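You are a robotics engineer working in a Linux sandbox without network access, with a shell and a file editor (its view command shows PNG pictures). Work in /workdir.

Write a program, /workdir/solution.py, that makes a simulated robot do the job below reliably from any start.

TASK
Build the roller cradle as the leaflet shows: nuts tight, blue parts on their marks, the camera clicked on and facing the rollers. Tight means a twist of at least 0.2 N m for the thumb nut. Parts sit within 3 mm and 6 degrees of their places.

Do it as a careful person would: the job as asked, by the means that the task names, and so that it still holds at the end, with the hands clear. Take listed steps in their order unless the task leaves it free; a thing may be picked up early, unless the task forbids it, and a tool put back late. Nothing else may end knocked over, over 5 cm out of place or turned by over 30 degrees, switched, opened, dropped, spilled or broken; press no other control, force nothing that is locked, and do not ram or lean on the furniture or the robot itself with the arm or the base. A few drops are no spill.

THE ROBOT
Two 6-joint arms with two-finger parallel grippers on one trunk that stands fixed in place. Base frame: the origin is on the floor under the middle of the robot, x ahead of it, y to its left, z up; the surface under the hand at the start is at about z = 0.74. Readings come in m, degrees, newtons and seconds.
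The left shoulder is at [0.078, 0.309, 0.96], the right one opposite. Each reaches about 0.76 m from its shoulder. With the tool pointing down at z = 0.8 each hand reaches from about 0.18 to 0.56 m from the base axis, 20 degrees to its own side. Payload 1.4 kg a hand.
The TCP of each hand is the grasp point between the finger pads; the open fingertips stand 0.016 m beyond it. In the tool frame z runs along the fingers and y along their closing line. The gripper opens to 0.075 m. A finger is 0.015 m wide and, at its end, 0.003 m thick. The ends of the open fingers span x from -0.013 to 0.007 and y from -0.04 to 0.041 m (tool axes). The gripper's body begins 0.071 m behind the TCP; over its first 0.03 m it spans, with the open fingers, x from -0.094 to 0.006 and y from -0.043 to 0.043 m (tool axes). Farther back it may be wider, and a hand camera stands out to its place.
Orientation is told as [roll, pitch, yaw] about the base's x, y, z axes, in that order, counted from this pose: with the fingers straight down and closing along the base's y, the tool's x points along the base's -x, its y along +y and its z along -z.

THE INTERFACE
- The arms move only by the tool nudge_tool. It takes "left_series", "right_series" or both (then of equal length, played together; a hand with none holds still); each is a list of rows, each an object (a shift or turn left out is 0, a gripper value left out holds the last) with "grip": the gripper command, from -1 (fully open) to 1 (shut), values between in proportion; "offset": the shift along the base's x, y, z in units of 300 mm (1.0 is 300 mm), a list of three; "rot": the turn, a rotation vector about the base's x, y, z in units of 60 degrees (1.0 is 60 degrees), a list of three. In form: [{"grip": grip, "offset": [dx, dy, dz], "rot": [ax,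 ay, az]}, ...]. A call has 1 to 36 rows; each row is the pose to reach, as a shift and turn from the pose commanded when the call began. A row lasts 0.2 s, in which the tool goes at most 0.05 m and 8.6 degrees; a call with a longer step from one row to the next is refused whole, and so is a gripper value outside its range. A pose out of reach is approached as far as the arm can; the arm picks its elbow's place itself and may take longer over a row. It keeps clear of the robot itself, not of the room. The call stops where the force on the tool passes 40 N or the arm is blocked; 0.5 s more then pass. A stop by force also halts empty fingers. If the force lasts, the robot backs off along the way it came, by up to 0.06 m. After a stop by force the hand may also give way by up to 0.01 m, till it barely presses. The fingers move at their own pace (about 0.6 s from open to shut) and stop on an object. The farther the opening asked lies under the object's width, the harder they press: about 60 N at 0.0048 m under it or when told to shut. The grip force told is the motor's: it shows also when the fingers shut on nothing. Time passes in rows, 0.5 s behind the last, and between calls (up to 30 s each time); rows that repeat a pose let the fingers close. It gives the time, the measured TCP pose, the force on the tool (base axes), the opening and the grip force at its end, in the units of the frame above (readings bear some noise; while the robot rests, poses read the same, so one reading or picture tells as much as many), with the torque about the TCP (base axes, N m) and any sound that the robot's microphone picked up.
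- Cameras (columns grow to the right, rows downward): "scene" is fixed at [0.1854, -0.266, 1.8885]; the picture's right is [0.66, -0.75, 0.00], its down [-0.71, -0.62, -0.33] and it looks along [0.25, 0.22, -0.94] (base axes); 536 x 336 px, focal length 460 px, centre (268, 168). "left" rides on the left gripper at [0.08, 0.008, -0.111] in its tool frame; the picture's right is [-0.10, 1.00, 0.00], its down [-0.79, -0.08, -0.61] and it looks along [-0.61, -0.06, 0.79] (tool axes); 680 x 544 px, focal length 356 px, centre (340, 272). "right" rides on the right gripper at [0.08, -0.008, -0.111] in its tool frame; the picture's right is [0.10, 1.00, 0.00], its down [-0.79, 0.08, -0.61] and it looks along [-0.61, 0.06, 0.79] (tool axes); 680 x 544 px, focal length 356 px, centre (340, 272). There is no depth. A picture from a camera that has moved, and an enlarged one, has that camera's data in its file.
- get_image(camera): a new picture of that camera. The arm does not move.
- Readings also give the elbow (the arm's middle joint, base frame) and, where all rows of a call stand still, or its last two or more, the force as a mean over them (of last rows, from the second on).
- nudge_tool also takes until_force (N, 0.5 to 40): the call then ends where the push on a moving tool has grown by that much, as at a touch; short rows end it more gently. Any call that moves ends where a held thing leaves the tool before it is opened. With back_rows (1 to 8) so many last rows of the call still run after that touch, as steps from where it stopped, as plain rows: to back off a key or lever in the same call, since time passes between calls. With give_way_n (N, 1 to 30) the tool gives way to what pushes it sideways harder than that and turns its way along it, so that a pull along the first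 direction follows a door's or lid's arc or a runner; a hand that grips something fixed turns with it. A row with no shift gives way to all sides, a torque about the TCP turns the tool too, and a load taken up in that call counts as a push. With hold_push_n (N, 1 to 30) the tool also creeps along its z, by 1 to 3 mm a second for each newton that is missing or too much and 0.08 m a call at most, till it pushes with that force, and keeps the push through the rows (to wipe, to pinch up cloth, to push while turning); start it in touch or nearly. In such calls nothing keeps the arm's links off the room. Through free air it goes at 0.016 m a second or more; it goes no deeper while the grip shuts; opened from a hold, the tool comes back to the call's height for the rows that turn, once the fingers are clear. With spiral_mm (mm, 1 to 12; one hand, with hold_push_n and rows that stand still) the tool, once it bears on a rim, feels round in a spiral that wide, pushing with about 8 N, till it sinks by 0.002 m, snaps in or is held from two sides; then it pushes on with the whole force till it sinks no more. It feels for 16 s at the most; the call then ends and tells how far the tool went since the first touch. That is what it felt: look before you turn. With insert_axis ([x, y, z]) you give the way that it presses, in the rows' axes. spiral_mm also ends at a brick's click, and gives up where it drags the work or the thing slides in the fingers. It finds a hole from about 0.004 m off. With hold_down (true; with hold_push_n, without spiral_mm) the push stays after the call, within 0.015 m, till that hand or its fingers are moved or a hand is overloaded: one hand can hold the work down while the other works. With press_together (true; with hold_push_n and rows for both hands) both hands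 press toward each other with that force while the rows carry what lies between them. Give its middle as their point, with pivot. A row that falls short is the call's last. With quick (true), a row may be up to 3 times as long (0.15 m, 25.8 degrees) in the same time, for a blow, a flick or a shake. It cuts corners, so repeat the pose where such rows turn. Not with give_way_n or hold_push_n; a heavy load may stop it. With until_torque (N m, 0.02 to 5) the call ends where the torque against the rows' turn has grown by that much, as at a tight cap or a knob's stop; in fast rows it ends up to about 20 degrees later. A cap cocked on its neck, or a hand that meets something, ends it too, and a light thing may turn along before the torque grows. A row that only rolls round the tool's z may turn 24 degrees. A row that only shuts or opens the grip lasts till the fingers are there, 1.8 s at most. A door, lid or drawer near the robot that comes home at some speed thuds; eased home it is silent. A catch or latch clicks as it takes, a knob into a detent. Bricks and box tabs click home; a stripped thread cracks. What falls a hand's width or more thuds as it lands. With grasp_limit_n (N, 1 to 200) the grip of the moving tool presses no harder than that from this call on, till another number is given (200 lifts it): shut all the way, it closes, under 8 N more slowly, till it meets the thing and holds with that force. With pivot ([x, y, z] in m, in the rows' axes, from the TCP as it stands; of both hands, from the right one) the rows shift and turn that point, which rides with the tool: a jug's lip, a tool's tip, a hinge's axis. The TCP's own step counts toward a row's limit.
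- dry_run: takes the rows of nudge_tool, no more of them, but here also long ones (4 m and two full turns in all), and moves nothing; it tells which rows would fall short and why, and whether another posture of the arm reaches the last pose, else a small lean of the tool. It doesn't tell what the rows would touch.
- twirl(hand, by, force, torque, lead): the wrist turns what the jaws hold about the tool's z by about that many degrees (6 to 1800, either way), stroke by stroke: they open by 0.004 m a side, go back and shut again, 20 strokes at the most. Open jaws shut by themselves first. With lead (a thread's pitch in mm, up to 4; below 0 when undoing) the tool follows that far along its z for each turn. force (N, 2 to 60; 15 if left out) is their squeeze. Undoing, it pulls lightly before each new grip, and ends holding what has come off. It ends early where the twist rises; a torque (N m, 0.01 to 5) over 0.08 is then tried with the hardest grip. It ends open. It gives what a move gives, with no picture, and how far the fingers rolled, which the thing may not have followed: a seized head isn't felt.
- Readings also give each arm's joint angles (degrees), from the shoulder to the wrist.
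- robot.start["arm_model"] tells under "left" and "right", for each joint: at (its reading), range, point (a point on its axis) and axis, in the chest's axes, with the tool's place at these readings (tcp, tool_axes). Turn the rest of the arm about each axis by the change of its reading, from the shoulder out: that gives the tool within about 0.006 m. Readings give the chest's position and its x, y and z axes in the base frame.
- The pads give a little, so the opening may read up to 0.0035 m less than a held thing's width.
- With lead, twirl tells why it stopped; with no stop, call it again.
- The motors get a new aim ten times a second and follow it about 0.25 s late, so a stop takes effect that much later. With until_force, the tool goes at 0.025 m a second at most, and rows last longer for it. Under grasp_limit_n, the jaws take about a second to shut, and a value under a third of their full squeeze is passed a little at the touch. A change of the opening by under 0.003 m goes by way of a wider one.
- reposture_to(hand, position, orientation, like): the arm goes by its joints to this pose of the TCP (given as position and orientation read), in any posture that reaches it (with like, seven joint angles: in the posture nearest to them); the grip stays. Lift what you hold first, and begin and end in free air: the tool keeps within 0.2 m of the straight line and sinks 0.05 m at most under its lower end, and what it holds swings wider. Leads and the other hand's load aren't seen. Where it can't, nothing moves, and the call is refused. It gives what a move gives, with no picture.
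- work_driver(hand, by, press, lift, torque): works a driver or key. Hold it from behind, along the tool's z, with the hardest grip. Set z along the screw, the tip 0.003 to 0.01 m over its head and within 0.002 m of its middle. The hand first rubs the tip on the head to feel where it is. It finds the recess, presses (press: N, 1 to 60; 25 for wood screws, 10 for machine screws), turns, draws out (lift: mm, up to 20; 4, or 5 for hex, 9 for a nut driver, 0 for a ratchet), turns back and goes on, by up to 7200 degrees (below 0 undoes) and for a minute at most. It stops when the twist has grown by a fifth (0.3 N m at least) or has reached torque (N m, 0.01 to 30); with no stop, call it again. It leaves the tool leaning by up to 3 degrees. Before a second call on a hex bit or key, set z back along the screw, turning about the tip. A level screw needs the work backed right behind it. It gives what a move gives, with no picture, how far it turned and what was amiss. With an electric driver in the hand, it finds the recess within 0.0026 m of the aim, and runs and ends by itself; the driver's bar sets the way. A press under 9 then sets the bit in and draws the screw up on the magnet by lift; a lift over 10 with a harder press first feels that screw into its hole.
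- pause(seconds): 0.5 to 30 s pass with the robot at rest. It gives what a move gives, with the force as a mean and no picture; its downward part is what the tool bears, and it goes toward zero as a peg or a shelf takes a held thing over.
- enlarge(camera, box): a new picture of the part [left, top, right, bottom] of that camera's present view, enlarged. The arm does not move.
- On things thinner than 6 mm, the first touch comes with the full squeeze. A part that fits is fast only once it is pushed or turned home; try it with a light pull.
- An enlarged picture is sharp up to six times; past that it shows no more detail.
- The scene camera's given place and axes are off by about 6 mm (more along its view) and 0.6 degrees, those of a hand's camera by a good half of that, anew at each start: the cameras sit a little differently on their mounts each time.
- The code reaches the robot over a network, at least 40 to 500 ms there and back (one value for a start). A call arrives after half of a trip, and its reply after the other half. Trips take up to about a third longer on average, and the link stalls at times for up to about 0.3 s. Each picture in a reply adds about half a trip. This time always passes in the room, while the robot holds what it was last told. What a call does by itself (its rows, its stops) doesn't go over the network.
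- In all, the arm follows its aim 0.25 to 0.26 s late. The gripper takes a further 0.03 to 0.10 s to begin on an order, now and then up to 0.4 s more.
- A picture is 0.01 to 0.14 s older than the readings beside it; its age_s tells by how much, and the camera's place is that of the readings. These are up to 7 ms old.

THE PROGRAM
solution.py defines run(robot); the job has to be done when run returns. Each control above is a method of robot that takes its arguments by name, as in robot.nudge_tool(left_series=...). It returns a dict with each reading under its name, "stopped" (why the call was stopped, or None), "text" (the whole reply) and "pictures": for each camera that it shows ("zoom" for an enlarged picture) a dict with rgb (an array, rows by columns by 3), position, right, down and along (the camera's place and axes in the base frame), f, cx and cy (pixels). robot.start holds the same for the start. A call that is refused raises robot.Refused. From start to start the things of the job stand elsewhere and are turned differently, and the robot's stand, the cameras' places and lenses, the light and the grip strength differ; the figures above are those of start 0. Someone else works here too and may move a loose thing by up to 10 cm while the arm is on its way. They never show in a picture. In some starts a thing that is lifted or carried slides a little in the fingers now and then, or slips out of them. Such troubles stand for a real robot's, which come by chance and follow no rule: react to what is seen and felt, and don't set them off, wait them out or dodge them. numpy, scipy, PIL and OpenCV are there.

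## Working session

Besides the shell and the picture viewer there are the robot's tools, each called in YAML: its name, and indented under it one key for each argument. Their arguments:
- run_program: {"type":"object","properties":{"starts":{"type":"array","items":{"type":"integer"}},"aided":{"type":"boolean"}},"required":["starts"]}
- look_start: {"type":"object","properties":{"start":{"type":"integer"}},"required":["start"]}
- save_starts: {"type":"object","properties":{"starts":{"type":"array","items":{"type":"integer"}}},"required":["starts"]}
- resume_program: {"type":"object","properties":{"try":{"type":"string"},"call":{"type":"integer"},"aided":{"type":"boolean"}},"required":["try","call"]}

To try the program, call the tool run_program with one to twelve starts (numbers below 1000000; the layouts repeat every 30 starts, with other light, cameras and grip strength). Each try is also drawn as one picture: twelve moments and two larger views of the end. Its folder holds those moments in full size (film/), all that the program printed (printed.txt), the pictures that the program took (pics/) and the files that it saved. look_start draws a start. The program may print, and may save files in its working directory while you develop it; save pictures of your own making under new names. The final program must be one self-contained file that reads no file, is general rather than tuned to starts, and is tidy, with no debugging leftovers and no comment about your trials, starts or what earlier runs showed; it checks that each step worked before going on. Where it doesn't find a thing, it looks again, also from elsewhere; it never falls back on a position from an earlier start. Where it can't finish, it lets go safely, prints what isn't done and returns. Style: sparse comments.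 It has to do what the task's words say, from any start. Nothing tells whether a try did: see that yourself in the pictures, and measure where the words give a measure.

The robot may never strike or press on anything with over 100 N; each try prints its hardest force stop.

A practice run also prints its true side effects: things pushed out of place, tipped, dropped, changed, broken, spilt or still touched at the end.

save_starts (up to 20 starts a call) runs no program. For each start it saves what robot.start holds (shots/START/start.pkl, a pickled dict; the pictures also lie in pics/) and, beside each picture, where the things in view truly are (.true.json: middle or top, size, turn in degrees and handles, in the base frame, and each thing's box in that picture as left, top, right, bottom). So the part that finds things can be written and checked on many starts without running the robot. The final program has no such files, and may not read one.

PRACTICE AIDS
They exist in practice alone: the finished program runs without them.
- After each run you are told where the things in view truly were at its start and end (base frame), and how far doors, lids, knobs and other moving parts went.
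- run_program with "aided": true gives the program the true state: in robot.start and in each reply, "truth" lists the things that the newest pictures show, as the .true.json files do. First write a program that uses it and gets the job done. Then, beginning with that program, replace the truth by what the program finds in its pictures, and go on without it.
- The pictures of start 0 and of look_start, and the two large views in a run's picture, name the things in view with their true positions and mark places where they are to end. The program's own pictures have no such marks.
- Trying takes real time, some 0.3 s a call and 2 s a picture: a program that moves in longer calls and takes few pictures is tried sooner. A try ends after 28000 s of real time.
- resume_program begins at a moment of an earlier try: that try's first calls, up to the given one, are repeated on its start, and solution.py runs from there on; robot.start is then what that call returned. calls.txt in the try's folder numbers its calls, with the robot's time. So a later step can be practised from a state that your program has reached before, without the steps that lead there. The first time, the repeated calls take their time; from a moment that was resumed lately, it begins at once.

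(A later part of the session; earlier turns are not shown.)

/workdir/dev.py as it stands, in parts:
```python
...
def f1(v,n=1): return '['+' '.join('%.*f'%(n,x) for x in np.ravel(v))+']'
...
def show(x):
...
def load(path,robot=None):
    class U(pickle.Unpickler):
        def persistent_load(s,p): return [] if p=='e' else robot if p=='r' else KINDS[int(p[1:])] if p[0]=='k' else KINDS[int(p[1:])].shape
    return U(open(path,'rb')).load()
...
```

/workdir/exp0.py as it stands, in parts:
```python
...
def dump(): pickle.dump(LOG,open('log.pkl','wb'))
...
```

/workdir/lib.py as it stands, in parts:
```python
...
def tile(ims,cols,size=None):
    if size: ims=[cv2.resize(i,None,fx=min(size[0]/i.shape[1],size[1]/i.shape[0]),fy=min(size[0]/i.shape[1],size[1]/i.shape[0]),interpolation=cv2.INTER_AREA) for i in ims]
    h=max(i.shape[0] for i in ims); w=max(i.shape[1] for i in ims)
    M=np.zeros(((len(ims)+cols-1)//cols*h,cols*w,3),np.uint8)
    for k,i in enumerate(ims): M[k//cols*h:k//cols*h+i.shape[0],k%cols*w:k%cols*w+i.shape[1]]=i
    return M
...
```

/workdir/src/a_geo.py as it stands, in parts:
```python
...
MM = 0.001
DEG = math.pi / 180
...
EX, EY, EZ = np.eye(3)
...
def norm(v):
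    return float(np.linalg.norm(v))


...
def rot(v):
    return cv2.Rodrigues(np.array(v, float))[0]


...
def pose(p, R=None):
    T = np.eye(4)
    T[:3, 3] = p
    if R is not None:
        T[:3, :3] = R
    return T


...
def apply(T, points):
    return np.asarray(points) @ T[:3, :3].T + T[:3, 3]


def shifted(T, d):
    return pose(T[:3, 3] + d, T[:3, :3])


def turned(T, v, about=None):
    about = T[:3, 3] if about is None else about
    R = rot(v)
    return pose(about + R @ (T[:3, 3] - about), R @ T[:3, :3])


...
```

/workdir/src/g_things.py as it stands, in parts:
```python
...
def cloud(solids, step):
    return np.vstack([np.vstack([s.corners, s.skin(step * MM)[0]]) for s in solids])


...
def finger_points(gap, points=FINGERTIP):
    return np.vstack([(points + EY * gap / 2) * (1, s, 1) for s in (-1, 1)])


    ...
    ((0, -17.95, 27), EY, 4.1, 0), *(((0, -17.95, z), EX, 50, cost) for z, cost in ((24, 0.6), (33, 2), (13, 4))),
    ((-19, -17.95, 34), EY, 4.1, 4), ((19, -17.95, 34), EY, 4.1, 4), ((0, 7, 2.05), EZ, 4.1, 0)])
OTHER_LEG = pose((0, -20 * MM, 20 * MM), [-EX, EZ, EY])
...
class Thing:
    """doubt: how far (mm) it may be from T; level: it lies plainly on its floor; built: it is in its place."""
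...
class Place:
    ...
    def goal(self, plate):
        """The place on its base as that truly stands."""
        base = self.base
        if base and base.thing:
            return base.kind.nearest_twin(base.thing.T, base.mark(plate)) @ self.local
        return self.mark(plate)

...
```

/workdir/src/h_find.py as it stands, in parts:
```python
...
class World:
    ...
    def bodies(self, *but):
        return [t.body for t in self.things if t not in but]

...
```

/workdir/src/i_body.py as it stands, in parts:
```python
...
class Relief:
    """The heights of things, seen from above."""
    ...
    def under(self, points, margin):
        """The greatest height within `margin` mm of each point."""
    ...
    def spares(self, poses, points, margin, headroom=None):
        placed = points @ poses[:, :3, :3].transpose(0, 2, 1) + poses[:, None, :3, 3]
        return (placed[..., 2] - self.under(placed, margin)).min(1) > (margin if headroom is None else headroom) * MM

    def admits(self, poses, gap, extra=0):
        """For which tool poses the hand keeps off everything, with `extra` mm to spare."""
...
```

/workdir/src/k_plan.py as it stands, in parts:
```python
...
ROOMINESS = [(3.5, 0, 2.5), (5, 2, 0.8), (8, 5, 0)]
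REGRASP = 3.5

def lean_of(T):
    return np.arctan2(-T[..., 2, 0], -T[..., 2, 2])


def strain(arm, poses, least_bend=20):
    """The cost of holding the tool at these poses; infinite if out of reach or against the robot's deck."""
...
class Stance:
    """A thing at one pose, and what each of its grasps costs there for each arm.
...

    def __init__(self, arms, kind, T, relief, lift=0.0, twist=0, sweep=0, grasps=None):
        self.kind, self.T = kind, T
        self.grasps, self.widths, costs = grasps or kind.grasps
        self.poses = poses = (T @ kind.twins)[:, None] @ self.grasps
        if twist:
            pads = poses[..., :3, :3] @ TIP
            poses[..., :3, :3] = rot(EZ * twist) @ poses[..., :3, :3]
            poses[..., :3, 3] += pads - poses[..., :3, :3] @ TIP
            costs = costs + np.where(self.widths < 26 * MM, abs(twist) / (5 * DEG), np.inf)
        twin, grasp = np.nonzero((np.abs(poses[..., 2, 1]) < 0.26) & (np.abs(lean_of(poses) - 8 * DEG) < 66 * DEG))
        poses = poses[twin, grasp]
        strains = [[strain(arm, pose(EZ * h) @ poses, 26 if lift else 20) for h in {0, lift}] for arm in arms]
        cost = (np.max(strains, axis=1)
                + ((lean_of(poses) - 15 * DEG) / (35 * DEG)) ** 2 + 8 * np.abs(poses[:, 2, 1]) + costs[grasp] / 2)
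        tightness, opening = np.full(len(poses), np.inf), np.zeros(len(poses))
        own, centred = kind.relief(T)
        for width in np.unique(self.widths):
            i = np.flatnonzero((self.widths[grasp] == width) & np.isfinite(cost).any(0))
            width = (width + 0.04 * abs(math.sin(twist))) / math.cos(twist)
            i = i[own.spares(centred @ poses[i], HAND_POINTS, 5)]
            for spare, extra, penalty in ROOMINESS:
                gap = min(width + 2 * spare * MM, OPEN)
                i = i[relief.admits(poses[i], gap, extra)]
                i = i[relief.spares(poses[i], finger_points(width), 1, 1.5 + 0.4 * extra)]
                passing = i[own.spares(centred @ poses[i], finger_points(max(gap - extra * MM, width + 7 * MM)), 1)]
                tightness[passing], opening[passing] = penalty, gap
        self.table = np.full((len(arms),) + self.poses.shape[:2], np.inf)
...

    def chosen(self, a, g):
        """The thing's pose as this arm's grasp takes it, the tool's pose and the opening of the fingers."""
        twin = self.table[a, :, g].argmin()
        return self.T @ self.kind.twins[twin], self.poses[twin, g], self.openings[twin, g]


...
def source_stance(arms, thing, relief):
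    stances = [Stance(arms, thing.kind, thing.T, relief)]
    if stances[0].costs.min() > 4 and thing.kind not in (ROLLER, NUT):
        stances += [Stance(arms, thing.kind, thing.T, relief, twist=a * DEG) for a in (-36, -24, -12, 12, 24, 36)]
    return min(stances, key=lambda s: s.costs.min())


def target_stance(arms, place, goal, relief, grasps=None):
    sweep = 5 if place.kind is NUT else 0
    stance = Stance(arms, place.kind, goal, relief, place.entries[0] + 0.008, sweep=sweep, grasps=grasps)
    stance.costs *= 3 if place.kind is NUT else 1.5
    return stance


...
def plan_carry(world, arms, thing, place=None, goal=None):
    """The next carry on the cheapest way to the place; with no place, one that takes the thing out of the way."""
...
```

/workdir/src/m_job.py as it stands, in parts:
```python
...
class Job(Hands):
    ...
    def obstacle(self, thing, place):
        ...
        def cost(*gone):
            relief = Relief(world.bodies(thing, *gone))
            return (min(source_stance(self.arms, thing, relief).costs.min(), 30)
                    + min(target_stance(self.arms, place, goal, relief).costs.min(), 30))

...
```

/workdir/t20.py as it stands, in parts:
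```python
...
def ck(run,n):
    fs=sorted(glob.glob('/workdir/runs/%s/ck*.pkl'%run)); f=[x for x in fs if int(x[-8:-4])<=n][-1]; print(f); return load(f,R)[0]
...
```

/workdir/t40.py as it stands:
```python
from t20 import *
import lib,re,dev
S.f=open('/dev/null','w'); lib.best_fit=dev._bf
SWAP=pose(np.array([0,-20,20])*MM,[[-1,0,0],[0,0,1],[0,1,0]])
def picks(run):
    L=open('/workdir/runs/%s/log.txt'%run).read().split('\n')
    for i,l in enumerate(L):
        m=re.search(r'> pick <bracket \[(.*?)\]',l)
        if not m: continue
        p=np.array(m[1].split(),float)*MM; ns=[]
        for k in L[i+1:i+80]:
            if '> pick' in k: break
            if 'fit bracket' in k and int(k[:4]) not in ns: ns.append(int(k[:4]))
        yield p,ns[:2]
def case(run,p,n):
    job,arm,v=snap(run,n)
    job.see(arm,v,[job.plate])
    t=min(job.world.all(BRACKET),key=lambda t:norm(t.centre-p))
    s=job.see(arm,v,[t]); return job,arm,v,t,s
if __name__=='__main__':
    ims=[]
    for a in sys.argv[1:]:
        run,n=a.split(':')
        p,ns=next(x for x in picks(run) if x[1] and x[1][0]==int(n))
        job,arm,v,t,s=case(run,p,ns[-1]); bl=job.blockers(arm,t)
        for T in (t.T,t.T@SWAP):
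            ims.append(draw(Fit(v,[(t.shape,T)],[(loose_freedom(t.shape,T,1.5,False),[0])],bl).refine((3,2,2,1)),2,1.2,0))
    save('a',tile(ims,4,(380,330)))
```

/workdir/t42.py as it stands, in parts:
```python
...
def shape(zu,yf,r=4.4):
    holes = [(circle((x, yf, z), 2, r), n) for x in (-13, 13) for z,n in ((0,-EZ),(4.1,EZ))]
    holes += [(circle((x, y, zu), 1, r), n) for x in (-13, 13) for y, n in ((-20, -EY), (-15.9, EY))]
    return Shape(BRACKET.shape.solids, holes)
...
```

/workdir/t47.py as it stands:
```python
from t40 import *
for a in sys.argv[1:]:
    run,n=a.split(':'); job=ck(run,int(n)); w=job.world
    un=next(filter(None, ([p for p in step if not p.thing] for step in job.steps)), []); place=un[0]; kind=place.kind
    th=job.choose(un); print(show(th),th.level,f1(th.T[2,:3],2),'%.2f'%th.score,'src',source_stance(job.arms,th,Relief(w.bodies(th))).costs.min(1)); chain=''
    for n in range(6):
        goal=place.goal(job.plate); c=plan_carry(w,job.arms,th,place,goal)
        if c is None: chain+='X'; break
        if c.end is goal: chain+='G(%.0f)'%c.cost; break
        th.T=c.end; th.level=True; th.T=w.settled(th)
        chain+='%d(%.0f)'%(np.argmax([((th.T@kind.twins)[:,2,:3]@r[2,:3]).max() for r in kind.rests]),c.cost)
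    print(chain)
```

View /workdir/v/a.png

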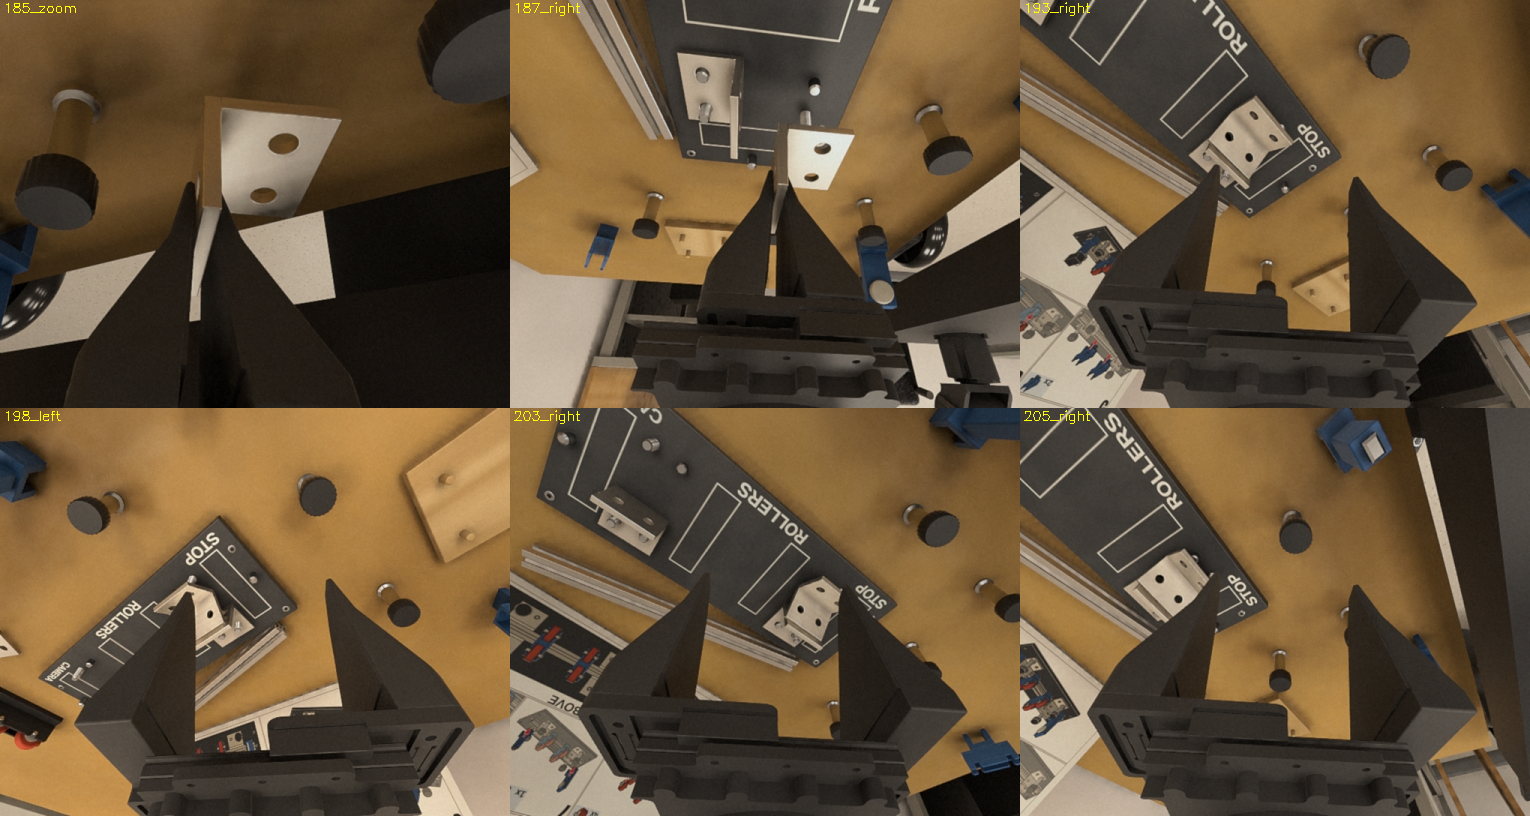

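```bash
cd /workdir; cat t20.py | head -40; cat > t48.py <<'E'
from t40 import *
job=ck('034_start219',195); w=job.world
for t in w.all(BRACKET): print(show(t),t.level,t.built,f1(t.T[2,:3],2),'%.2f'%t.score,t.doubt, f1((inv(job.plate.T)@t.T)[:3,3]/MM))
th=min(w.all(BRACKET),key=lambda t:norm(t.centre-(.377,-.005,.779)))
relief=Relief(w.bodies(th)); kind=BRACKET; T=th.T; arms=job.arms
grasps,widths,costs=kind.grasps
poses=T@grasps
ok=(np.abs(poses[:,2,1])<.26)&(np.abs(lean_of(poses)-8*DEG)<66*DEG)
print(ok.sum(),np.unique(widths[ok],return_counts=True))
own,centred=kind.relief(T)
P=poses[ok];W=widths[ok]
st=np.array([strain(a,P,20) for a in arms]).min(0)
for p,wd,s,g in zip(P,W,st,grasps[ok]):
    if np.isfinite(s):
        p=p[None]; gap=wd+7*MM
        print('%.0f lean %.0f strain %.1f'%(wd/MM,lean_of(p)[0]/DEG,s),f1(apply(g,PAD)/MM),own.spares(centred@p,HAND_POINTS,5),relief.admits(p,gap,0),relief.spares(p,finger_points(wd),1,1.5),own.spares(centred@p,finger_points(gap),1))
E
cd /tmp/w; python3 /workdir/t48.py | cut -c1-150 | head -70
```

```text
from dev import *
class R: Refused=KeyError
def ck(run,n):
    fs=sorted(glob.glob('/workdir/runs/%s/ck*.pkl'%run)); f=[x for x in fs if int(x[-8:-4])<=n][-1]; print(f); return load(f,R)[0]
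if __name__=='__main__':
    job=ck('024_start147',932); w=job.world
    t=w.all(RAIL)[0]; p=job.steps[2][0]; rel=Relief(w.bodies(t))
    print(show(t),job.plate.T[:3,3],heading(job.plate.T[:,0])/DEG)
    print(source_stance(job.arms,t,rel).costs.min(1), target_stance(job.arms,p,p.goal(job.plate),rel).costs.min(1))
    for o in w.things:
        if o is not t:
            r=Relief(w.bodies(t,o)); print(show(o),'%.2f'%o.score,source_stance(job.arms,t,r).costs.min(1), target_stance(job.arms,p,p.goal(job.plate),r).costs.min(1))
/workdir/runs/034_start219/ck0195.pkl
<bracket [424 -1 773]> True True [-0.01 0.00 1.00] 0.74 0.7 [-95.2 30.8 0.7]
<bracket [262 -264 760]> True False [-0.00 -0.00 1.00] 0.82 3 [168.2 -130.8 -12.5]
<bracket [424 -191 772]> True True [0.01 0.00 1.00] 0.74 0.7 [95.5 30.8 0.4]
<bracket [377 -5 779]> False False [0.02 0.61 0.79] 0.65 3.0 [-91.9 -27.8 11.2]
348 (array([0.05]), array([348]))
50 lean -13 strain 4.9 [0.0 -17.9 24.0] [ True] [False] [False] [ True]
50 lean -8 strain 0.5 [0.0 -17.9 24.0] [ True] [False] [False] [ True]
50 lean -3 strain 0.0 [0.0 -17.9 24.0] [ True] [False] [False] [ True]
50 lean 2 strain 0.0 [0.0 -17.9 24.0] [ True] [False] [False] [ True]
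50 lean 7 strain 0.0 [0.0 -17.9 24.0] [ True] [False] [False] [ True]
50 lean 12 strain 0.0 [0.0 -17.9 24.0] [ True] [False] [False] [ True]
50 lean 17 strain 0.0 [0.0 -17.9 24.0] [ True] [False] [False] [ True]
50 lean 22 strain 0.0 [0.0 -17.9 24.0] [ True] [False] [False] [ True]
50 lean 27 strain 0.0 [0.0 -17.9 24.0] [ True] [False] [False] [ True]
50 lean 32 strain 0.0 [0.0 -17.9 24.0] [ True] [False] [False] [ True]
50 lean 37 strain 0.0 [0.0 -17.9 24.0] [ True] [ True] [ True] [ True]
50 lean 42 strain 0.0 [0.0 -17.9 24.0] [ True] [False] [ True] [ True]
50 lean 47 strain 0.0 [0.0 -17.9 24.0] [ True] [False] [False] [ True]
50 lean 52 strain 0.0 [0.0 -17.9 24.0] [ True] [False] [False] [ True]
50 lean 57 strain 0.0 [0.0 -17.9 24.0] [ True] [False] [False] [ True]
50 lean 62 strain 0.1 [0.0 -17.9 24.0] [ True] [False] [False] [ True]
50 lean 67 strain 0.3 [0.0 -17.9 24.0] [ True] [False] [False] [ True]
50 lean 72 strain 0.5 [0.0 -17.9 24.0] [ True] [False] [False] [ True]
50 lean 15 strain 0.0 [0.0 -17.9 24.0] [ True] [False] [False] [ True]
50 lean 20 strain 0.0 [0.0 -17.9 24.0] [ True] [False] [False] [ True]
50 lean -13 strain 7.7 [0.0 -20.1 28.9] [ True] [False] [False] [ True]
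50 lean -8 strain 0.9 [0.0 -19.7 29.0] [ True] [False] [False] [ True]
50 lean -3 strain 0.0 [0.0 -19.2 29.2] [ True] [False] [False] [ True]
50 lean 2 strain 0.0 [0.0 -18.8 29.3] [ True] [False] [False] [ True]
50 lean 7 strain 0.0 [0.0 -18.3 29.3] [ True] [False] [False] [ True]
50 lean 12 strain 0.0 [0.0 -17.8 29.3] [ True] [False] [False] [ True]
50 lean 17 strain 0.0 [0.0 -17.4 29.3] [ True] [False] [False] [ True]
50 lean 22 strain 0.0 [0.0 -16.9 29.2] [ True] [False] [False] [ True]
50 lean 27 strain 0.0 [0.0 -16.5 29.1] [ True] [False] [False] [ True]
50 lean 32 strain 0.0 [0.0 -16.0 29.0] [ True] [False] [False] [ True]
50 lean 37 strain 0.0 [0.0 -15.6 28.8] [ True] [False] [False] [ True]
50 lean 42 strain 0.0 [0.0 -15.2 28.5] [ True] [False] [False] [ True]
50 lean 47 strain 0.0 [0.0 -14.8 28.3] [ True] [False] [False] [ True]
50 lean 52 strain 0.0 [0.0 -14.5 28.0] [ True] [False] [ True] [ True]
50 lean 57 strain 0.0 [0.0 -14.1 27.7] [ True] [False] [ True] [ True]
50 lean 62 strain 0.1 [0.0 -13.8 27.3] [ True] [False] [ True] [ True]
50 lean 67 strain 0.3 [0.0 -13.5 27.0] [ True] [False] [ True] [ True]
50 lean 72 strain 0.5 [0.0 -13.3 26.6] [ True] [False] [ True] [ True]
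50 lean 15 strain 0.0 [0.0 -17.6 29.3] [ True] [False] [False] [ True]
50 lean 20 strain 0.0 [0.0 -17.1 29.2] [ True] [False] [False] [ True]
50 lean -13 strain 8.7 [0.0 -17.9 33.0] [ True] [False] [False] [ True]
50 lean -8 strain 1.1 [0.0 -17.9 33.0] [ True] [False] [False] [ True]
50 lean -3 strain 0.0 [0.0 -17.9 33.0] [ True] [False] [False] [ True]
50 lean 2 strain 0.0 [0.0 -17.9 33.0] [ True] [False] [False] [ True]
50 lean 7 strain 0.0 [0.0 -17.9 33.0] [ True] [False] [False] [ True]
50 lean 12 strain 0.0 [0.0 -17.9 33.0] [ True] [False] [False] [ True]
50 lean 17 strain 0.0 [0.0 -17.9 33.0] [ True] [False] [False] [ True]
50 lean 22 strain 0.0 [0.0 -17.9 33.0] [ True] [False] [False] [ True]
50 lean 27 strain 0.0 [0.0 -17.9 33.0] [ True] [False] [False] [ True]
50 lean 32 strain 0.0 [0.0 -17.9 33.0] [ True] [False] [False] [ True]
50 lean 37 strain 0.0 [0.0 -17.9 33.0] [ True] [False] [False] [ True]
50 lean 42 strain 0.0 [0.0 -17.9 33.0] [ True] [False] [False] [ True]
50 lean 47 strain 0.0 [0.0 -17.9 33.0] [ True] [False] [False] [ True]
50 lean 52 strain 0.0 [0.0 -17.9 33.0] [ True] [False] [False] [ True]
50 lean 57 strain 0.0 [0.0 -17.9 33.0] [ True] [False] [False] [ True]
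50 lean 62 strain 0.0 [0.0 -17.9 33.0] [ True] [False] [False] [ True]
50 lean 67 strain 0.2 [0.0 -17.9 33.0] [ True] [False] [False] [ True]
50 lean 72 strain 0.4 [0.0 -17.9 33.0] [ True] [False] [False] [ True]
50 lean 15 strain 0.0 [0.0 -17.9 33.0] [ True] [False] [False] [ True]
50 lean 20 strain 0.0 [0.0 -17.9 33.0] [ True] [False] [False] [ True]
50 lean -8 strain 1.9 [0.0 -19.7 38.0] [ True] [False] [False] [ True]
50 lean -3 strain 0.0 [0.0 -19.2 38.2] [ True] [False] [False] [ True]
50 lean 2 strain 0.0 [0.0 -18.8 38.3] [ True] [False] [False] [ True]
50 lean 7 strain 0.0 [0.0 -18.3 38.3] [ True] [False] [False] [ True]
```

```bash
cd /workdir; ./edit <<'E'
sub('src/g_things.py',"""    ((-19, -17.95, 34), EY, 4.1, 4), ((19, -17.95, 34), EY, 4.1, 4), ((0, 7, 2.05), EZ, 4.1, 0)])""",
"""    ((-19, -17.95, 34), EY, 4.1, 4), ((19, -17.95, 34), EY, 4.1, 4), ((0, 7, 2.05), EZ, 4.1, 0),
    *(((0, y, 2.05), EX, 50, 5) for y in (-7, 4, 13))])""")
E
cd /tmp/w; python3 /workdir/t47.py 034_start219:195; cd /workdir; sed -n 1,200p dev.py | grep -n -i -A22 'drops' | head -80
```

```text
/workdir/runs/034_start219/ck0195.pkl
<bracket [377 -5 779]> False [0.02 0.61 0.79] 0.65 src [2.6843 2.6843]
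1(7)2(3)0(3)G(1)
74:S.drops=0; S.p={}; S.rng=np.random.default_rng()
75-def inject(self,aims,opening=None,**o):
76-    names=[x.name for x in traceback.extract_stack()[-9:-1]]
77:    if S.drops and self.held and self.holding and ('travel' in names or 'pick' in names) and len(aims)>3 and 'recover' not in names and S.rng.random()<S.p.get(self.held.kind.name,0):
78:        S.drops-=1; k=int(S.rng.integers(2,len(aims))); name=self.held.kind.name
79-        r=sd(self,aims[:k],opening,**o)
80-        if r: return r
81-        log('INJECT',name,f1(self.carried[:3,3]*1e3,0)); S.troubles.append('%d DROP %s'%(S.n,name))
82-        sd(self,[self.aim],self.gap+0.012); sd(self,[self.aim],0); self.anchor()
83-        return 'injected'
84-    return sd(self,aims,opening,**o)
85-Arm.send=inject
86-_pic=Arm.picture
87-def pic(self,*a,**k):
88-    v=_pic(self,*a,**k); os.makedirs('s',exist_ok=True)
89-    with open('s/%04d.pkl'%S.n,'wb') as f:
90-        w=S.job.world; b,t=w.bare,w.table; w.bare,w.table=np.packbits(b),np.packbits(t)
91-        Pk(f).dump((S.job,self.side,v.T,v.f,v.c,cv2.imencode('.jpg',v.rgb,[cv2.IMWRITE_JPEG_QUALITY,97,cv2.IMWRITE_JPEG_SAMPLING_FACTOR,0x111111])[1])); w.bare,w.table=b,t
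92-    return v
93-Arm.picture=pic
94-class Pk(pickle.Pickler):
95-    def persistent_id(s,o):
96-        if isinstance(o,Rob): return 'r'
97-        if o is getattr(S.job,'recent',0): return 'e'
98-        if isinstance(o,Kind): return 'k%d'%KINDS.index(o)
99-        if isinstance(o,Shape): return 's%d'%[k.shape for k in KINDS].index(o)
100-def load(path,robot=None):
```

```bash
cd /workdir; ls runs/034_start220/ck* | tr '\n' ' '; grep -n '> advance' runs/034_start220/log.txt | cut -c1-70
```

```text
runs/034_start220/ck0041.pkl runs/034_start220/ck0071.pkl runs/034_start220/ck0103.pkl runs/034_start220/ck0136.pkl runs/034_start220/ck0168.pkl runs/034_start220/ck0201.pkl runs/034_start220/ck0319.pkl runs/034_start220/ck0364.pkl runs/034_start220/ck0434.pkl runs/034_start220/ck0466.pkl runs/034_start220/ck0536.pkl runs/034_start220/ck0556.pkl runs/034_start220/ck0584.pkl runs/034_start220/ck0656.pkl runs/034_start220/ck0704.pkl runs/034_start220/ck0740.pkl runs/034_start220/ck0771.pkl runs/034_start220/ck0801.pkl runs/034_start220/ck0844.pkl runs/034_start220/ck0863.pkl runs/034_start220/ck0911.pkl runs/034_start220/ck0938.pkl runs/034_start220/ck0969.pkl runs/034_start220/ck1001.pkl runs/034_start220/ck1041.pkl 89:  41   96.6 > advance <at bracket [-95 30]>
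157:  71  138.7 > advance <at bracket [95 30]>
223: 103  192.7 > advance <at bracket [-95 -30]>
288: 136  247.7 > advance <at bracket [95 -30]>
354: 168  299.1 > advance <at thumb nut [-108 36]>
418: 201  354.6 > advance <at thumb nut [-108 36]>
612: 319  608.3 > advance <at thumb nut [108 36]>
694: 364  680.7 > advance <at thumb nut [108 36]>
820: 434  826.5 > advance <at thumb nut [-108 -36]>
878: 466  881.7 > advance <at thumb nut [-108 -36]>
1009: 536 1052.4 > advance <at thumb nut [108 -36]>
1049: 556 1089.0 > advance <at thumb nut [108 -36]>
1103: 584 1140.0 > advance <at thumb nut [108 -36]>
1231: 656 1298.5 > advance <at rail [0 0]>
1332: 704 1361.7 > advance <at saddle [-42 0]>
1400: 740 1416.8 > advance <at saddle [42 0]>
1466: 771 1468.3 > advance <at roller [0 23]>
1531: 801 1510.6 > advance <at roller [0 -23]>
1661: 863 1599.8 > advance <at roller [0 23]>
1753: 911 1668.1 > advance <at roller [0 -23]>
1816: 938 1707.0 > advance <at end stop [-138 0]>
1878: 969 1755.9 > advance <at camera post [138 0]>
1939:1001 1805.9 > advance <at camera [0 0]>
```

```bash
cd /workdir; cat src/d_parts.py | head -100; sed -n 1,80p src/c_shape.py
```

```text
SIGNS = list(itertools.product((-1, 1), repeat=2))
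PLATE_TOP = TABLE_Z + 12 * MM


def plate_shape():
    solids = [soft_box((-171.9, 171.9), (-64.87, 64.87), (-12, -0.1), 1.8, BLACK)]
    for a, b in SIGNS:
        solids.append(lathe((a * 108, b * 36.4, 0), 2, [(0, 3.95), (14.5, 3.95), (17.0, 3.05)], METAL))
        solids.append(lathe((a * 82, b * 36.4, 0), 2, [(0, 3.9), (7.2, 3.9), (9.0, 3.05)], METAL))
    solids += [lathe((a * 159.8, 0, 0), 2, [(0, 3.9), (11.0, 3.9), (13.0, 2.5)], METAL) for a in (-1, 1)]
    marks = [([(x + 11.83 * a, 43.81 * b, 0.28) for a, b in ((-1, -1), (1, -1), (1, 1), (-1, 1))], EZ)
             for x in (-138.12, -42.05, 42.05, 138.12)]
    return Shape(solids, lines=marks, step=4)


def bracket_shape():
    holes = [(circle((x, 5.95, z), 2, 4.45), n) for x in (-13, 13) for z, n in ((0, -EZ), (4.1, EZ))]
    holes += [(circle((x, y, 23.7), 1, 4.45), n) for x in (-13, 13) for y, n in ((-20, -EY), (-15.9, EY))]
    return Shape([box((-25, 25), (-20, 20), (0, 4.1), METAL), box((-25, 25), (-20, -15.9), (4.1, 40), METAL)], holes)


def nut_shape():
    return Shape([lathe((0, 0, 0), 2, [(39.0, 13.1), (52, 13.1)], BLACK, 28),
                  lathe((0, 0, 0), 2, [(5.4, 6.95), (39.0, 6.95)], METAL),
                  lathe((0, 0, 0), 2, [(0, 9.4), (3.25, 9.4), (5.4, 6.95)], METAL)], [(circle((0, 0, 0), 2, 3.7), -EZ)])


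def rail_shape():
    solids = [box((-155, 155), (a * 3.1, a * 10), (10 + b * 3.1, 10 + b * 10), METAL) for a, b in SIGNS]
    return Shape(solids + [box((-155, 155), (-5, 5), (5, 15), METAL, False)], step=4)


def foot(half, top):
    leg = np.array([(18, 0), (11.7, 0), (10.45, 1.3), (10.45, 19.5), (18, 19.5)])
    legs = [prism((-half, half), leg * (s, 1), BLUE) for s in (-1, 1)]
    return legs + [box((-half, half), (-18, 18), (19.5, top), BLUE)]


def saddle_shape():
    solids = foot(12.5, 27.0) + [box((-12.5, 12.5), (-35, 35), (27.0, 29.4), BLUE)]
    for a in (-1, 1):
        xs = a * 8.5, a * 12.5
        solids.append(box(xs, (-35, 35), (29.4, 45.7), BLUE))
        for lo, hi in ((-35, -26.6), (-19.6, 19.6), (26.6, 35)):
            outline = [(lo, 45.7), (hi, 45.7), (lo, 51.8), (hi, 51.8), (lo + 1.3, 53.8), (hi - 1.3, 53.8)]
            solids.append(prism(xs, outline, BLUE))
    return Shape(solids)


def stop_shape():
    return Shape(foot(11.9, 26.3) + [soft_box((-11.85, 1.8), (-17.85, 17.85), (24, 100), 1.75, BLUE),
                                     lathe((0, 0, 82.1), 0, [(1.8, 15.0), (6.4, 15.0)], METAL, 28)])


def post_shape():
    tenon = [(a * x, b * y, z) for a, b in SIGNS for x, y, z in ((4.05, 6.05, 88), (4.05, 6.05, 94.4), (2.6, 4.6, 96))]
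    return Shape(foot(11.9, 26.3) + [soft_box((-8.9, 8.9), (-8.9, 8.9), (24, 88), 1.35, BLUE), Solid(tenon, METAL)])


def camera_shape():
    return Shape([soft_box((-12.8, 12.8), (-21.75, 21.75), (0, 29.7), 2.9, BLACK),
                  lathe((0, 0, 16.9), 0, [(12.8, 9), (21.9, 9)], METAL)], [(circle((21.9, 0, 16.9), 0, 6.7), EX)])


def roller_shape():
    return Shape([lathe((0, 0, 0), 0, [(-7.5, 16.4), (-6.2, 18), (6.2, 18), (7.5, 16.4)], RED, 32),
                  lathe((0, 0, 0), 0, [(-15.4, 2.7), (15.4, 2.7)], METAL, 12)],
                 [(circle((s * 7.5, 0, 0), 0, 10.7), s * EX) for s in (-1, 1)], step=2)


def rack_shape():
    return Shape([box((-30, 30), (-95.5, 95.5), (0, 7.5), BLACK)]
                 + [box((s * 8.5, s * 12.5), (-94, 94), (7.5, 35.3), BLACK) for s in (-1, 1)], step=4)


def board_shape():
    pegs = [lathe((a * 30, b * 30, 0), 2, [(12, 3.4), (23, 3.4)], PALE, 12) for a, b in SIGNS]
    return Shape([box((-52, 52), (-52, 52), (0, 12), PALE)] + pegs, step=4)


def leaflet_shape():
    section = (0, 0), (4, 0), (149, 258), (152, 256)
    return Shape([Solid([(x, y, z) for y in (-212, 212) for x, z in section], METAL)], step=10)


def finger_shape(s):
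    def section(z, back, front, inner, outer):
        return [(x, s * y, z) for x in (back, front) for y in (inner, outer)]

    tip, knee = section(15.2, -6, 6.8, -0.1, 2.3), section(-10.7, -25.5, 7.7, -0.1, 5.8)
    shin, root = section(-35.7, -54, 7.8, 2.8, 15.6), section(-53, -95, 7, 3, 25) + section(-70, -95, 7, 3, 25)
    return Shape([Solid(tip + knee, BLACK, soft=True), Solid(knee + shin, BLACK, soft=True),
                  Solid(shin + root, BLACK, drawn=False)], step=1.5)


FINGERS = {s: finger_shape(s) for s in (-1, 1)}
PALM = Shape([box((-96, 7), (-43, 43), (-110, -62), BLACK)])


# ---------------------------------------------------------------- shapes (drawn in millimetres)

WOOD, PALE, BLACK, METAL, BLUE, RED = range(6)


class Solid:
    """A convex piece of a thing."""

    def __init__(self, corners, colour, drawn=True, soft=False):
        self.corners, self.colour, self.drawn, self.soft = np.array(corners, float) * MM, colour, drawn, soft
        self.hull = ConvexHull(self.corners)
        self.planes = np.unique(np.round(self.hull.equations, 7), axis=0)
        self.centre = (self.corners.min(0) + self.corners.max(0)) / 2
        self.radius = np.linalg.norm(self.corners - self.centre, axis=1).max()

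    def distance(self, points):
        return (points @ self.planes[:, :3].T + self.planes[:, 3]).max(-1)

    def hides(self, eye, points):
        """Whether the solid stands between the eye and each point."""
        way = eye - points
        t = np.clip(((self.centre - points) * way).sum(1) / (way * way).sum(1), 0, 1)
        near = ((points + t[:, None] * way - self.centre) ** 2).sum(1) < self.radius ** 2
        if near.any():
            height = points[near] @ self.planes[:, :3].T + self.planes[:, 3] + 0.02 * MM
            rate = way[near] @ self.planes[:, :3].T + 1e-15
            t = -height / rate
            near[near] = np.where(rate < 0, t, 0).max(1).clip(0) < np.where(rate > 0, t, 1).min(1)
        return near

    def skin(self, step):
        """Points about `step` apart on the surface, and their normals."""
        points, normals = [], []
        for face, plane in zip(self.hull.simplices, self.hull.equations):
            a, b, c = self.corners[face]
            n = int(1.5 * max(norm(a - b), norm(b - c), norm(c - a)) / step) + 1
            i, j = np.nonzero(np.tri(n)[::-1])
            points.append(a + np.outer((i + 1 / 3) / n, b - a) + np.outer((j + 1 / 3) / n, c - a))
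            normals.append(np.tile(plane[:3], (len(i), 1)))
        points, normals = np.vstack(points), np.vstack(normals)
        order = np.argsort((((points / step) % 1 - 0.5) ** 2).sum(1))
        cells = np.hstack([points // step, np.round(normals * 0.7)])
        keep = order[np.unique(cells[order], axis=0, return_index=True)[1]]
        return points[keep], normals[keep]

    def edges(self):
        normals = self.hull.equations[:, :3]
        for i, (face, others) in enumerate(zip(self.hull.simplices, self.hull.neighbors)):
            for k, j in enumerate(others):
                if j > i and normals[i] @ normals[j] < 0.9999:
                    yield self.corners[face[k - 1]], self.corners[face[k - 2]], normals[i], normals[j]


def box(xs, ys, zs, colour, drawn=True):
    return Solid(list(itertools.product(xs, ys, zs)), colour, drawn)


def soft_box(xs, ys, zs, radius, colour):
    """A box with rounded edges."""
    sides = np.sort([xs, ys, zs]) + (radius, -radius)
    return Solid([sides[range(3), k] + (2 * np.array(k) - 1) * radius * (0.414 + 0.586 * axis)
                  for k in itertools.product((0, 1), repeat=3) for axis in np.eye(3)], colour, soft=True)


def circle(centre, axis, radius, n=20):
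    a = (np.arange(n) + 0.5) * math.tau / n
    u, v = np.eye(3)[(axis + 1) % 3], np.eye(3)[(axis + 2) % 3]
    return np.array(centre) + radius * (1 + 2 / n ** 2) * (np.outer(np.cos(a), u) + np.outer(np.sin(a), v))


def lathe(centre, axis, profile, colour, n=20):
    """A round piece; profile lists (place along the axis, radius)."""
    return Solid(np.vstack([circle(np.array(centre) + np.eye(3)[axis] * h, axis, r, n) for h, r in profile]), colour)


def prism(xs, outline, colour):
    return Solid([(x, y, z) for x in xs for y, z in outline], colour)
```

```bash
cd /workdir; cat > t49.py <<'E'
from t40 import *
from scipy.optimize import minimize
from scipy.spatial.transform import Rotation as Ro
rng=np.random.default_rng(int(sys.argv[1]))
def settle(w,kind,p):
    sh=kind.shape; com=np.average([s.centre for s in sh.solids],0,[s.hull.volume*(2 if s.colour==METAL else 1) for s in sh.solids])
    pts=np.vstack([sh.corners,cloud(sh.solids,5)])
    sol=[(s,P) for b,P in w.bodies() for s in b.solids if norm((apply(P,s.centre)-p)[:2])<s.radius+0.11]
    oth=np.vstack([apply(P,cloud([s],4)) for s,P in sol if s.radius<.17]); oth=oth[np.linalg.norm((oth-p)[:,:2],axis=1)<.1]
    T=pose(p,Ro.random(random_state=rng).as_matrix()); rel=Relief(w.bodies())
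    q=apply(T,pts); T=shifted(T,EZ*(rel.under(q,1)-q[:,2]).max())
    for it in range(400):
        q=apply(T,pts); c=apply(T,com); C=[(q,np.tile(EZ,(len(q),1)),q[:,2]-TABLE_Z)]
        for s,P in sol:
            if norm(apply(P,s.centre)-c)>s.radius+sh.radius+.012: continue
            d=apply(inv(P),q)@s.planes[:,:3].T+s.planes[:,3]; C.append((q,s.planes[d.argmax(1),:3]@P[:3,:3].T,d.max(1)))
        o=oth[np.linalg.norm(oth-c,axis=1)<sh.radius+.02]
        if len(o):
          for s in sh.solids:
            d=apply(inv(T),o)@s.planes[:,:3].T+s.planes[:,3]; C.append((o,-s.planes[d.argmax(1),:3]@T[:3,:3].T,d.max(1)))
        P_,N,D=[np.concatenate(x) for x in zip(*C)]; i=np.flatnonzero(D<1.5*MM); i=i[np.argsort(D[i])[:300]]
        L=sh.radius*.6; A=np.hstack([N[i],np.cross(P_[i]-c,N[i])/L]); g=np.array([0,0,-1.,0,0,0])*MM
        x=g
        if len(i):
            from scipy.optimize import nnls
            b=-np.maximum(D[i],-.2*MM)-A@g
            E=np.vstack([A.T,b[None]/MM]); f=np.zeros(7); f[6]=1
            try: u,_=nnls(E,f)
            except Exception: break
            r=E@u-f
            if abs(r[6])<1e-4: break
            x=g-r[:6]/r[6]*MM
        if norm(x)<0.12*MM: break
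        x=x/max(1,norm(x)/MM)
        T=shifted(turned(T,x[3:]/L,c),x[:3])
    return T
out=[]
for kind,n in ((BRACKET,103),(NUT,434),(SADDLE,740),(ROLLER,863),(STOP,938),(POST,969),(CAMERA,1001)):
    job=ck('034_start220',n); w=job.world; w.things=[t for t in w.things if t.built or t.kind not in PARTS]
    pl=[p for p in job.places if p.kind is kind and not p.thing][0]
    for k in range(20):
        p=pl.goal(job.plate)[:3,3]+np.append(rng.normal(size=2)*.02,.2)
        out.append((KINDS.index(kind),n,settle(w,kind,p)))
pickle.dump(out,open('/tmp/w/drops%s.pkl'%sys.argv[1],'wb'))
E
cat > t50.py <<'E'
from t40 import *
out=sum([pickle.load(open(f,'rb')) for f in sorted(glob.glob('/tmp/w/drops*.pkl'))],[])
for ki,n in dict.fromkeys((o[0],o[1]) for o in out):
    kind=KINDS[ki]
    if len(sys.argv)>1 and kind.name.split()[-1] not in sys.argv[1:]: continue
    job=ck('034_start220',n); w=job.world; w.things=[t for t in w.things if t.built or t.kind not in PARTS]; rel=Relief(w.bodies())
    cs=[]
    for k,(i,_,T) in enumerate(out):
        if i==ki:
            c=source_stance(job.arms,Thing(kind,T),rel).costs.min(); cs.append(c)
            if np.isinf(c): print('   ',k,f1(apply(inv(job.plate.T)@T,kind.shape.centre)/MM,0),f1(T[2,:3],2))
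    print(kind.name,np.isinf(cs).sum(),'/',len(cs))
E
cd /tmp/w; time (python3 /workdir/t49.py 1 >/dev/null & python3 /workdir/t49.py 2 > /dev/null; wait); python3 /workdir/t50.py | grep -v pkl
```

```text
    0 [-101 -22 5] [0.09 -0.70 -0.70]
    16 [-108 -18 22] [0.39 -0.87 -0.29]
    148 [-105 -81 24] [0.82 0.46 -0.33]
    152 [-114 -61 36] [0.83 0.36 0.42]
    158 [-84 22 68] [-0.52 -0.77 0.36]
bracket 5 / 40
    39 [-88 -27 16] [0.88 0.46 0.09]
thumb nut 1 / 40
    41 [37 -19 28] [0.83 -0.42 0.37]
    42 [46 -25 35] [-0.82 0.44 -0.36]
    43 [48 25 31] [0.63 0.66 0.41]
    45 [29 -22 27] [0.89 -0.45 0.11]
    46 [54 -8 45] [-0.91 0.41 -0.09]
    48 [37 -22 26] [-0.86 -0.44 0.26]
    50 [44 6 41] [-0.72 -0.70 -0.04]
    52 [49 4 44] [0.79 0.50 0.35]
    58 [41 -29 34] [0.83 -0.53 -0.20]
    181 [58 -2 46] [-0.89 -0.44 0.07]
    183 [49 19 36] [-0.80 -0.50 -0.35]
    185 [26 -19 45] [0.29 0.80 -0.53]
    188 [42 3 43] [-0.76 -0.24 -0.60]
    192 [23 31 25] [-0.93 0.37 -0.05]
    195 [49 38 22] [0.93 0.30 0.19]
saddle 15 / 40
    61 [68 37 24] [0.40 0.05 0.92]
    62 [11 28 19] [-0.38 -0.43 0.82]
    67 [2 22 17] [-0.67 0.47 0.57]
    68 [58 49 19] [0.37 0.42 -0.83]
    74 [40 54 15] [-0.87 0.10 0.49]
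    77 [28 56 19] [0.35 0.69 -0.64]
    202 [73 30 25] [-0.16 0.31 0.94]
    203 [73 34 20] [-0.96 0.22 -0.20]
    205 [31 55 15] [-0.87 -0.49 -0.10]
    213 [12 5 37] [0.63 -0.74 0.26]
roller 10 / 40
    80 [-171 42 17] [0.87 0.44 -0.22]
    82 [-150 65 15] [-0.58 -0.78 -0.25]
    85 [-153 -49 33] [-0.63 0.31 -0.71]
    86 [-110 3 52] [0.76 -0.63 0.14]
    87 [-126 -53 21] [0.39 0.92 -0.02]
    91 [-79 -16 74] [0.29 -0.87 0.41]
    92 [-141 21 40] [0.43 0.79 -0.44]
    95 [-206 -31 6] [0.91 -0.41 -0.01]
    220 [-170 45 22] [0.38 0.88 -0.29]
    221 [-74 -42 42] [-0.59 -0.12 -0.80]
    225 [-107 -3 53] [0.85 0.52 -0.07]
    228 [-179 2 21] [0.89 0.28 -0.36]
    229 [-115 11 61] [0.59 0.81 -0.00]
    233 [-156 42 28] [0.32 0.89 -0.31]
    236 [-89 49 36] [-0.34 0.66 -0.67]
    237 [-169 -58 22] [0.48 -0.86 -0.20]
end stop 16 / 40
    103 [149 48 29] [-0.26 -0.88 0.39]
    108 [69 -2 64] [-0.60 0.78 0.16]
    109 [207 -14 10] [-0.73 0.63 -0.27]
    110 [157 -19 34] [-0.31 0.74 0.60]
    114 [156 22 24] [-0.48 0.64 -0.59]
    119 [104 1 43] [-0.60 -0.80 -0.00]
    240 [159 1 31] [-0.84 -0.52 -0.12]
    241 [185 -44 13] [-0.45 -0.82 -0.35]
    247 [100 -30 69] [0.74 -0.65 0.17]
    248 [122 -24 69] [0.28 0.43 0.86]
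    250 [145 -58 17] [-0.39 -0.79 -0.47]
    252 [169 -35 12] [-0.67 0.74 0.00]
    254 [149 55 17] [-0.61 -0.65 -0.46]
    255 [136 -26 28] [0.56 0.71 -0.43]
    258 [100 -27 68] [-0.69 0.73 0.00]
camera post 15 / 40
    124 [109 -2 53] [-0.53 0.55 -0.64]
    130 [107 -2 64] [0.43 -0.59 0.68]
    260 [111 -3 64] [0.64 0.61 0.47]
    261 [179 -0 16] [0.66 0.42 -0.63]
    267 [145 36 17] [1.00 0.00 -0.00]
    271 [103 -7 63] [0.64 -0.74 0.23]
    274 [171 -8 18] [-0.79 0.62 -0.02]
    275 [149 36 17] [1.00 -0.00 -0.00]
    276 [143 -34 17] [1.00 -0.00 -0.00]
    278 [107 -3 59] [0.65 0.74 -0.18]
camera 10 / 40
real	1m40.850s
user	3m16.203s
sys	0m0.271s
```

```bash
cd /workdir; cp -r src /tmp/src_1100; ./edit <<'E'
sub('src/k_plan.py',"lift=0.0, twist=0, sweep=0","lift=0.0, twist=(0, 0, 0), sweep=0",
"""        if twist:
            pads = poses[..., :3, :3] @ TIP
            poses[..., :3, :3] = rot(EZ * twist) @ poses[..., :3, :3]
""","""        skew = norm(twist)
        if skew:
            pads = poses[..., :3, :3] @ TIP
            poses[..., :3, :3] = rot(twist) @ poses[..., :3, :3]
""","costs + np.where(self.widths < 26 * MM, abs(twist) / (5 * DEG), np.inf)","costs + skew / (5 * DEG) + 50 * (self.widths > 26 * MM)",
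"(width + 0.04 * abs(math.sin(twist))) / math.cos(twist)","(width + 0.04 * math.sin(skew)) / math.cos(skew)",
("    if stances[0].costs.min() > 4 and thing.kind","    return min(stances, key=lambda s: s.costs.min())"),
"""    for axes, bearable in (([EZ], 25 if thing.kind.axle.any() else 4), ([EX, EY], 25)):
        if min(s.costs.min() for s in stances) > bearable:
            stances += [Stance(arms, thing.kind, thing.T, relief, twist=axis * angle * DEG)
                        for axis in axes for angle in (-36, -24, -12, 12, 24, 36)]
""")
E
grep -n -A8 '^def source_stance' src/k_plan.py; grep -n -A3 '^def norm' src/a_geo.py; cd /tmp/w; time python3 /workdir/t50.py | grep -v pkl
```

```text
112:def source_stance(arms, thing, relief):
113-    stances = [Stance(arms, thing.kind, thing.T, relief)]
114-    for axes, bearable in (([EZ], 25 if thing.kind.axle.any() else 4), ([EX, EY], 25)):
115-        if min(s.costs.min() for s in stances) > bearable:
116-            stances += [Stance(arms, thing.kind, thing.T, relief, twist=axis * angle * DEG)
117-                        for axis in axes for angle in (-36, -24, -12, 12, 24, 36)]
118-    return min(stances, key=lambda s: s.costs.min())
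119-
120-
19:def norm(v):
20-    return float(np.linalg.norm(v))
21-
22-
bracket 0 / 40
thumb nut 0 / 40
saddle 0 / 40
    203 [73 34 20] [-0.96 0.22 -0.20]
roller 1 / 40
    236 [-89 49 36] [-0.34 0.66 -0.67]
end stop 1 / 40
camera post 0 / 40
camera 0 / 40
real	0m27.618s
user	0m26.408s
sys	0m0.456s
```

```bash
cd /workdir; ./edit <<'E'
sub('src/k_plan.py',"+ 50 * (self.widths > 26 * MM)","+ LAST_RESORT * (self.widths > 26 * MM)",
"REGRASP = 3.5","REGRASP, LAST_RESORT = 3.5, 30",
"""    def chosen(self, a, g):""","""    def join(self, other, penalty):
        self.table = np.hstack([self.table, other.table + penalty])
        self.poses, self.openings = np.vstack([self.poses, other.poses]), np.vstack([self.openings, other.openings])
        self.costs = self.table.min(1)

    def chosen(self, a, g):""",
"""        twin = self.table[a, :, g].argmin()
        return self.T @ self.kind.twins[twin], self.poses[twin, g], self.openings[twin, g]""",
"""        k, twins = self.table[a, :, g].argmin(), self.kind.twins
        return self.T @ twins[k % len(twins)], self.poses[k, g], self.openings[k, g]""",
("    stances = [Stance(arms, thing.kind, thing.T, relief)]\n    for axes","\n\ndef target_stance"),
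"""    kind = thing.kind
    stance = Stance(arms, kind, thing.T, relief)
    for axes, penalty in (([EZ], LAST_RESORT * kind.axle.any()), ([EX, EY], LAST_RESORT)):
        if stance.costs.min() > 4 + penalty:
            for axis, angle in itertools.product(axes, (-36, -24, -12, 12, 24, 36)):
                stance.join(Stance(arms, kind, thing.T, relief, twist=axis * angle * DEG), penalty)
    return stance
""")
sub('src/m_job.py',"relief).costs.min(), 30)\n                    + min(target_stance(self.arms, place, goal, relief).costs.min(), 30))","relief).costs.min(), LAST_RESORT)\n                    + min(target_stance(self.arms, place, goal, relief).costs.min(), LAST_RESORT))")
E
grep -n -A12 '^def source_stance' src/k_plan.py; cat > t51.py <<'E'
from t40 import *
out=sum([pickle.load(open(f,'rb')) for f in sorted(glob.glob('/tmp/w/drops*.pkl'))],[])
for ki,n in dict.fromkeys((o[0],o[1]) for o in out):
    kind=KINDS[ki]
    if len(sys.argv)>1 and kind.name.split()[-1] not in sys.argv[1:]: continue
    job=ck('034_start220',n); w=job.world; w.things=[t for t in w.things if t.built or t.kind not in PARTS]; rel=Relief(w.bodies())
    pl=[p for p in job.places if p.kind is kind and not p.thing][0]; goal=pl.goal(job.plate); r=[]
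    for k,(i,_,T) in enumerate(out):
        if i==ki and len(r)<8:
            th=Thing(kind,T); c=source_stance(job.arms,th,rel).costs.min()
            if c>25:
                p=plan_carry(w,job.arms,th,pl,goal); r.append('%d:%.0f>%s'%(k,c,'X' if p is None else '%.0f%s/%.0f/%.0f'%(p.cost,'G'*(p.end is goal),p.width/MM,p.opening/MM)))
    print(kind.name,*r,flush=True)
E
cd /tmp/w; time (python3 /workdir/t51.py bracket nut saddle roller | grep -v pkl & python3 /workdir/t51.py stop post camera | grep -v pkl; wait)
```

```text
117:def source_stance(arms, thing, relief):
118-    kind = thing.kind
119-    stance = Stance(arms, kind, thing.T, relief)
120-    for axes, penalty in (([EZ], LAST_RESORT * kind.axle.any()), ([EX, EY], LAST_RESORT)):
121-        if stance.costs.min() > 4 + penalty:
122-            for axis, angle in itertools.product(axes, (-36, -24, -12, 12, 24, 36)):
123-                stance.join(Stance(arms, kind, thing.T, relief, twist=axis * angle * DEG), penalty)
124-    return stance
125-
126-
127-def target_stance(arms, place, goal, relief, grasps=None):
128-    sweep = 5 if place.kind is NUT else 0
129-    stance = Stance(arms, place.kind, goal, relief, place.entries[0] + 0.008, sweep=sweep, grasps=grasps)
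bracket 16:49>X 148:33>41G/4/50 152:33>34/4/38 158:38>44/4/50
thumb nut 39:37>39/14/53
saddle 41:51>58/70/75 42:50>57/70/75 43:36>41G/25/75 45:50>60G/70/75 46:49>56/70/75 48:51>58G/70/75 50:37>39/25/75 52:51>59/70/75
roller 61:35>37G/15/41 62:36>38G/15/31 67:36>38G/15/58 68:34>36G/15/34 74:48>50/36/75 77:33>33G/15/50 202:35>35G/15/58 203:inf>X
end stop 80:48>51/36/61 82:34>35/18/68 85:47>56G/36/75 86:43>43/18/59 87:34>38/18/48 91:32>34G/18/54 92:35>37/18/62 95:49>52/36/73
camera post 103:34>37/18/47 108:35>35/18/61 109:34>43G/18/61 110:32>35G/18/53 114:34>35/18/67 119:35>36/18/61 240:34>42G/18/47 241:33>34/18/53
camera 124:50>51/44/75 130:37>43/26/71 260:38>46G/26/75 261:48>50/44/75
real	8m13.067s
user	14m53.789s
sys	0m2.479s
```

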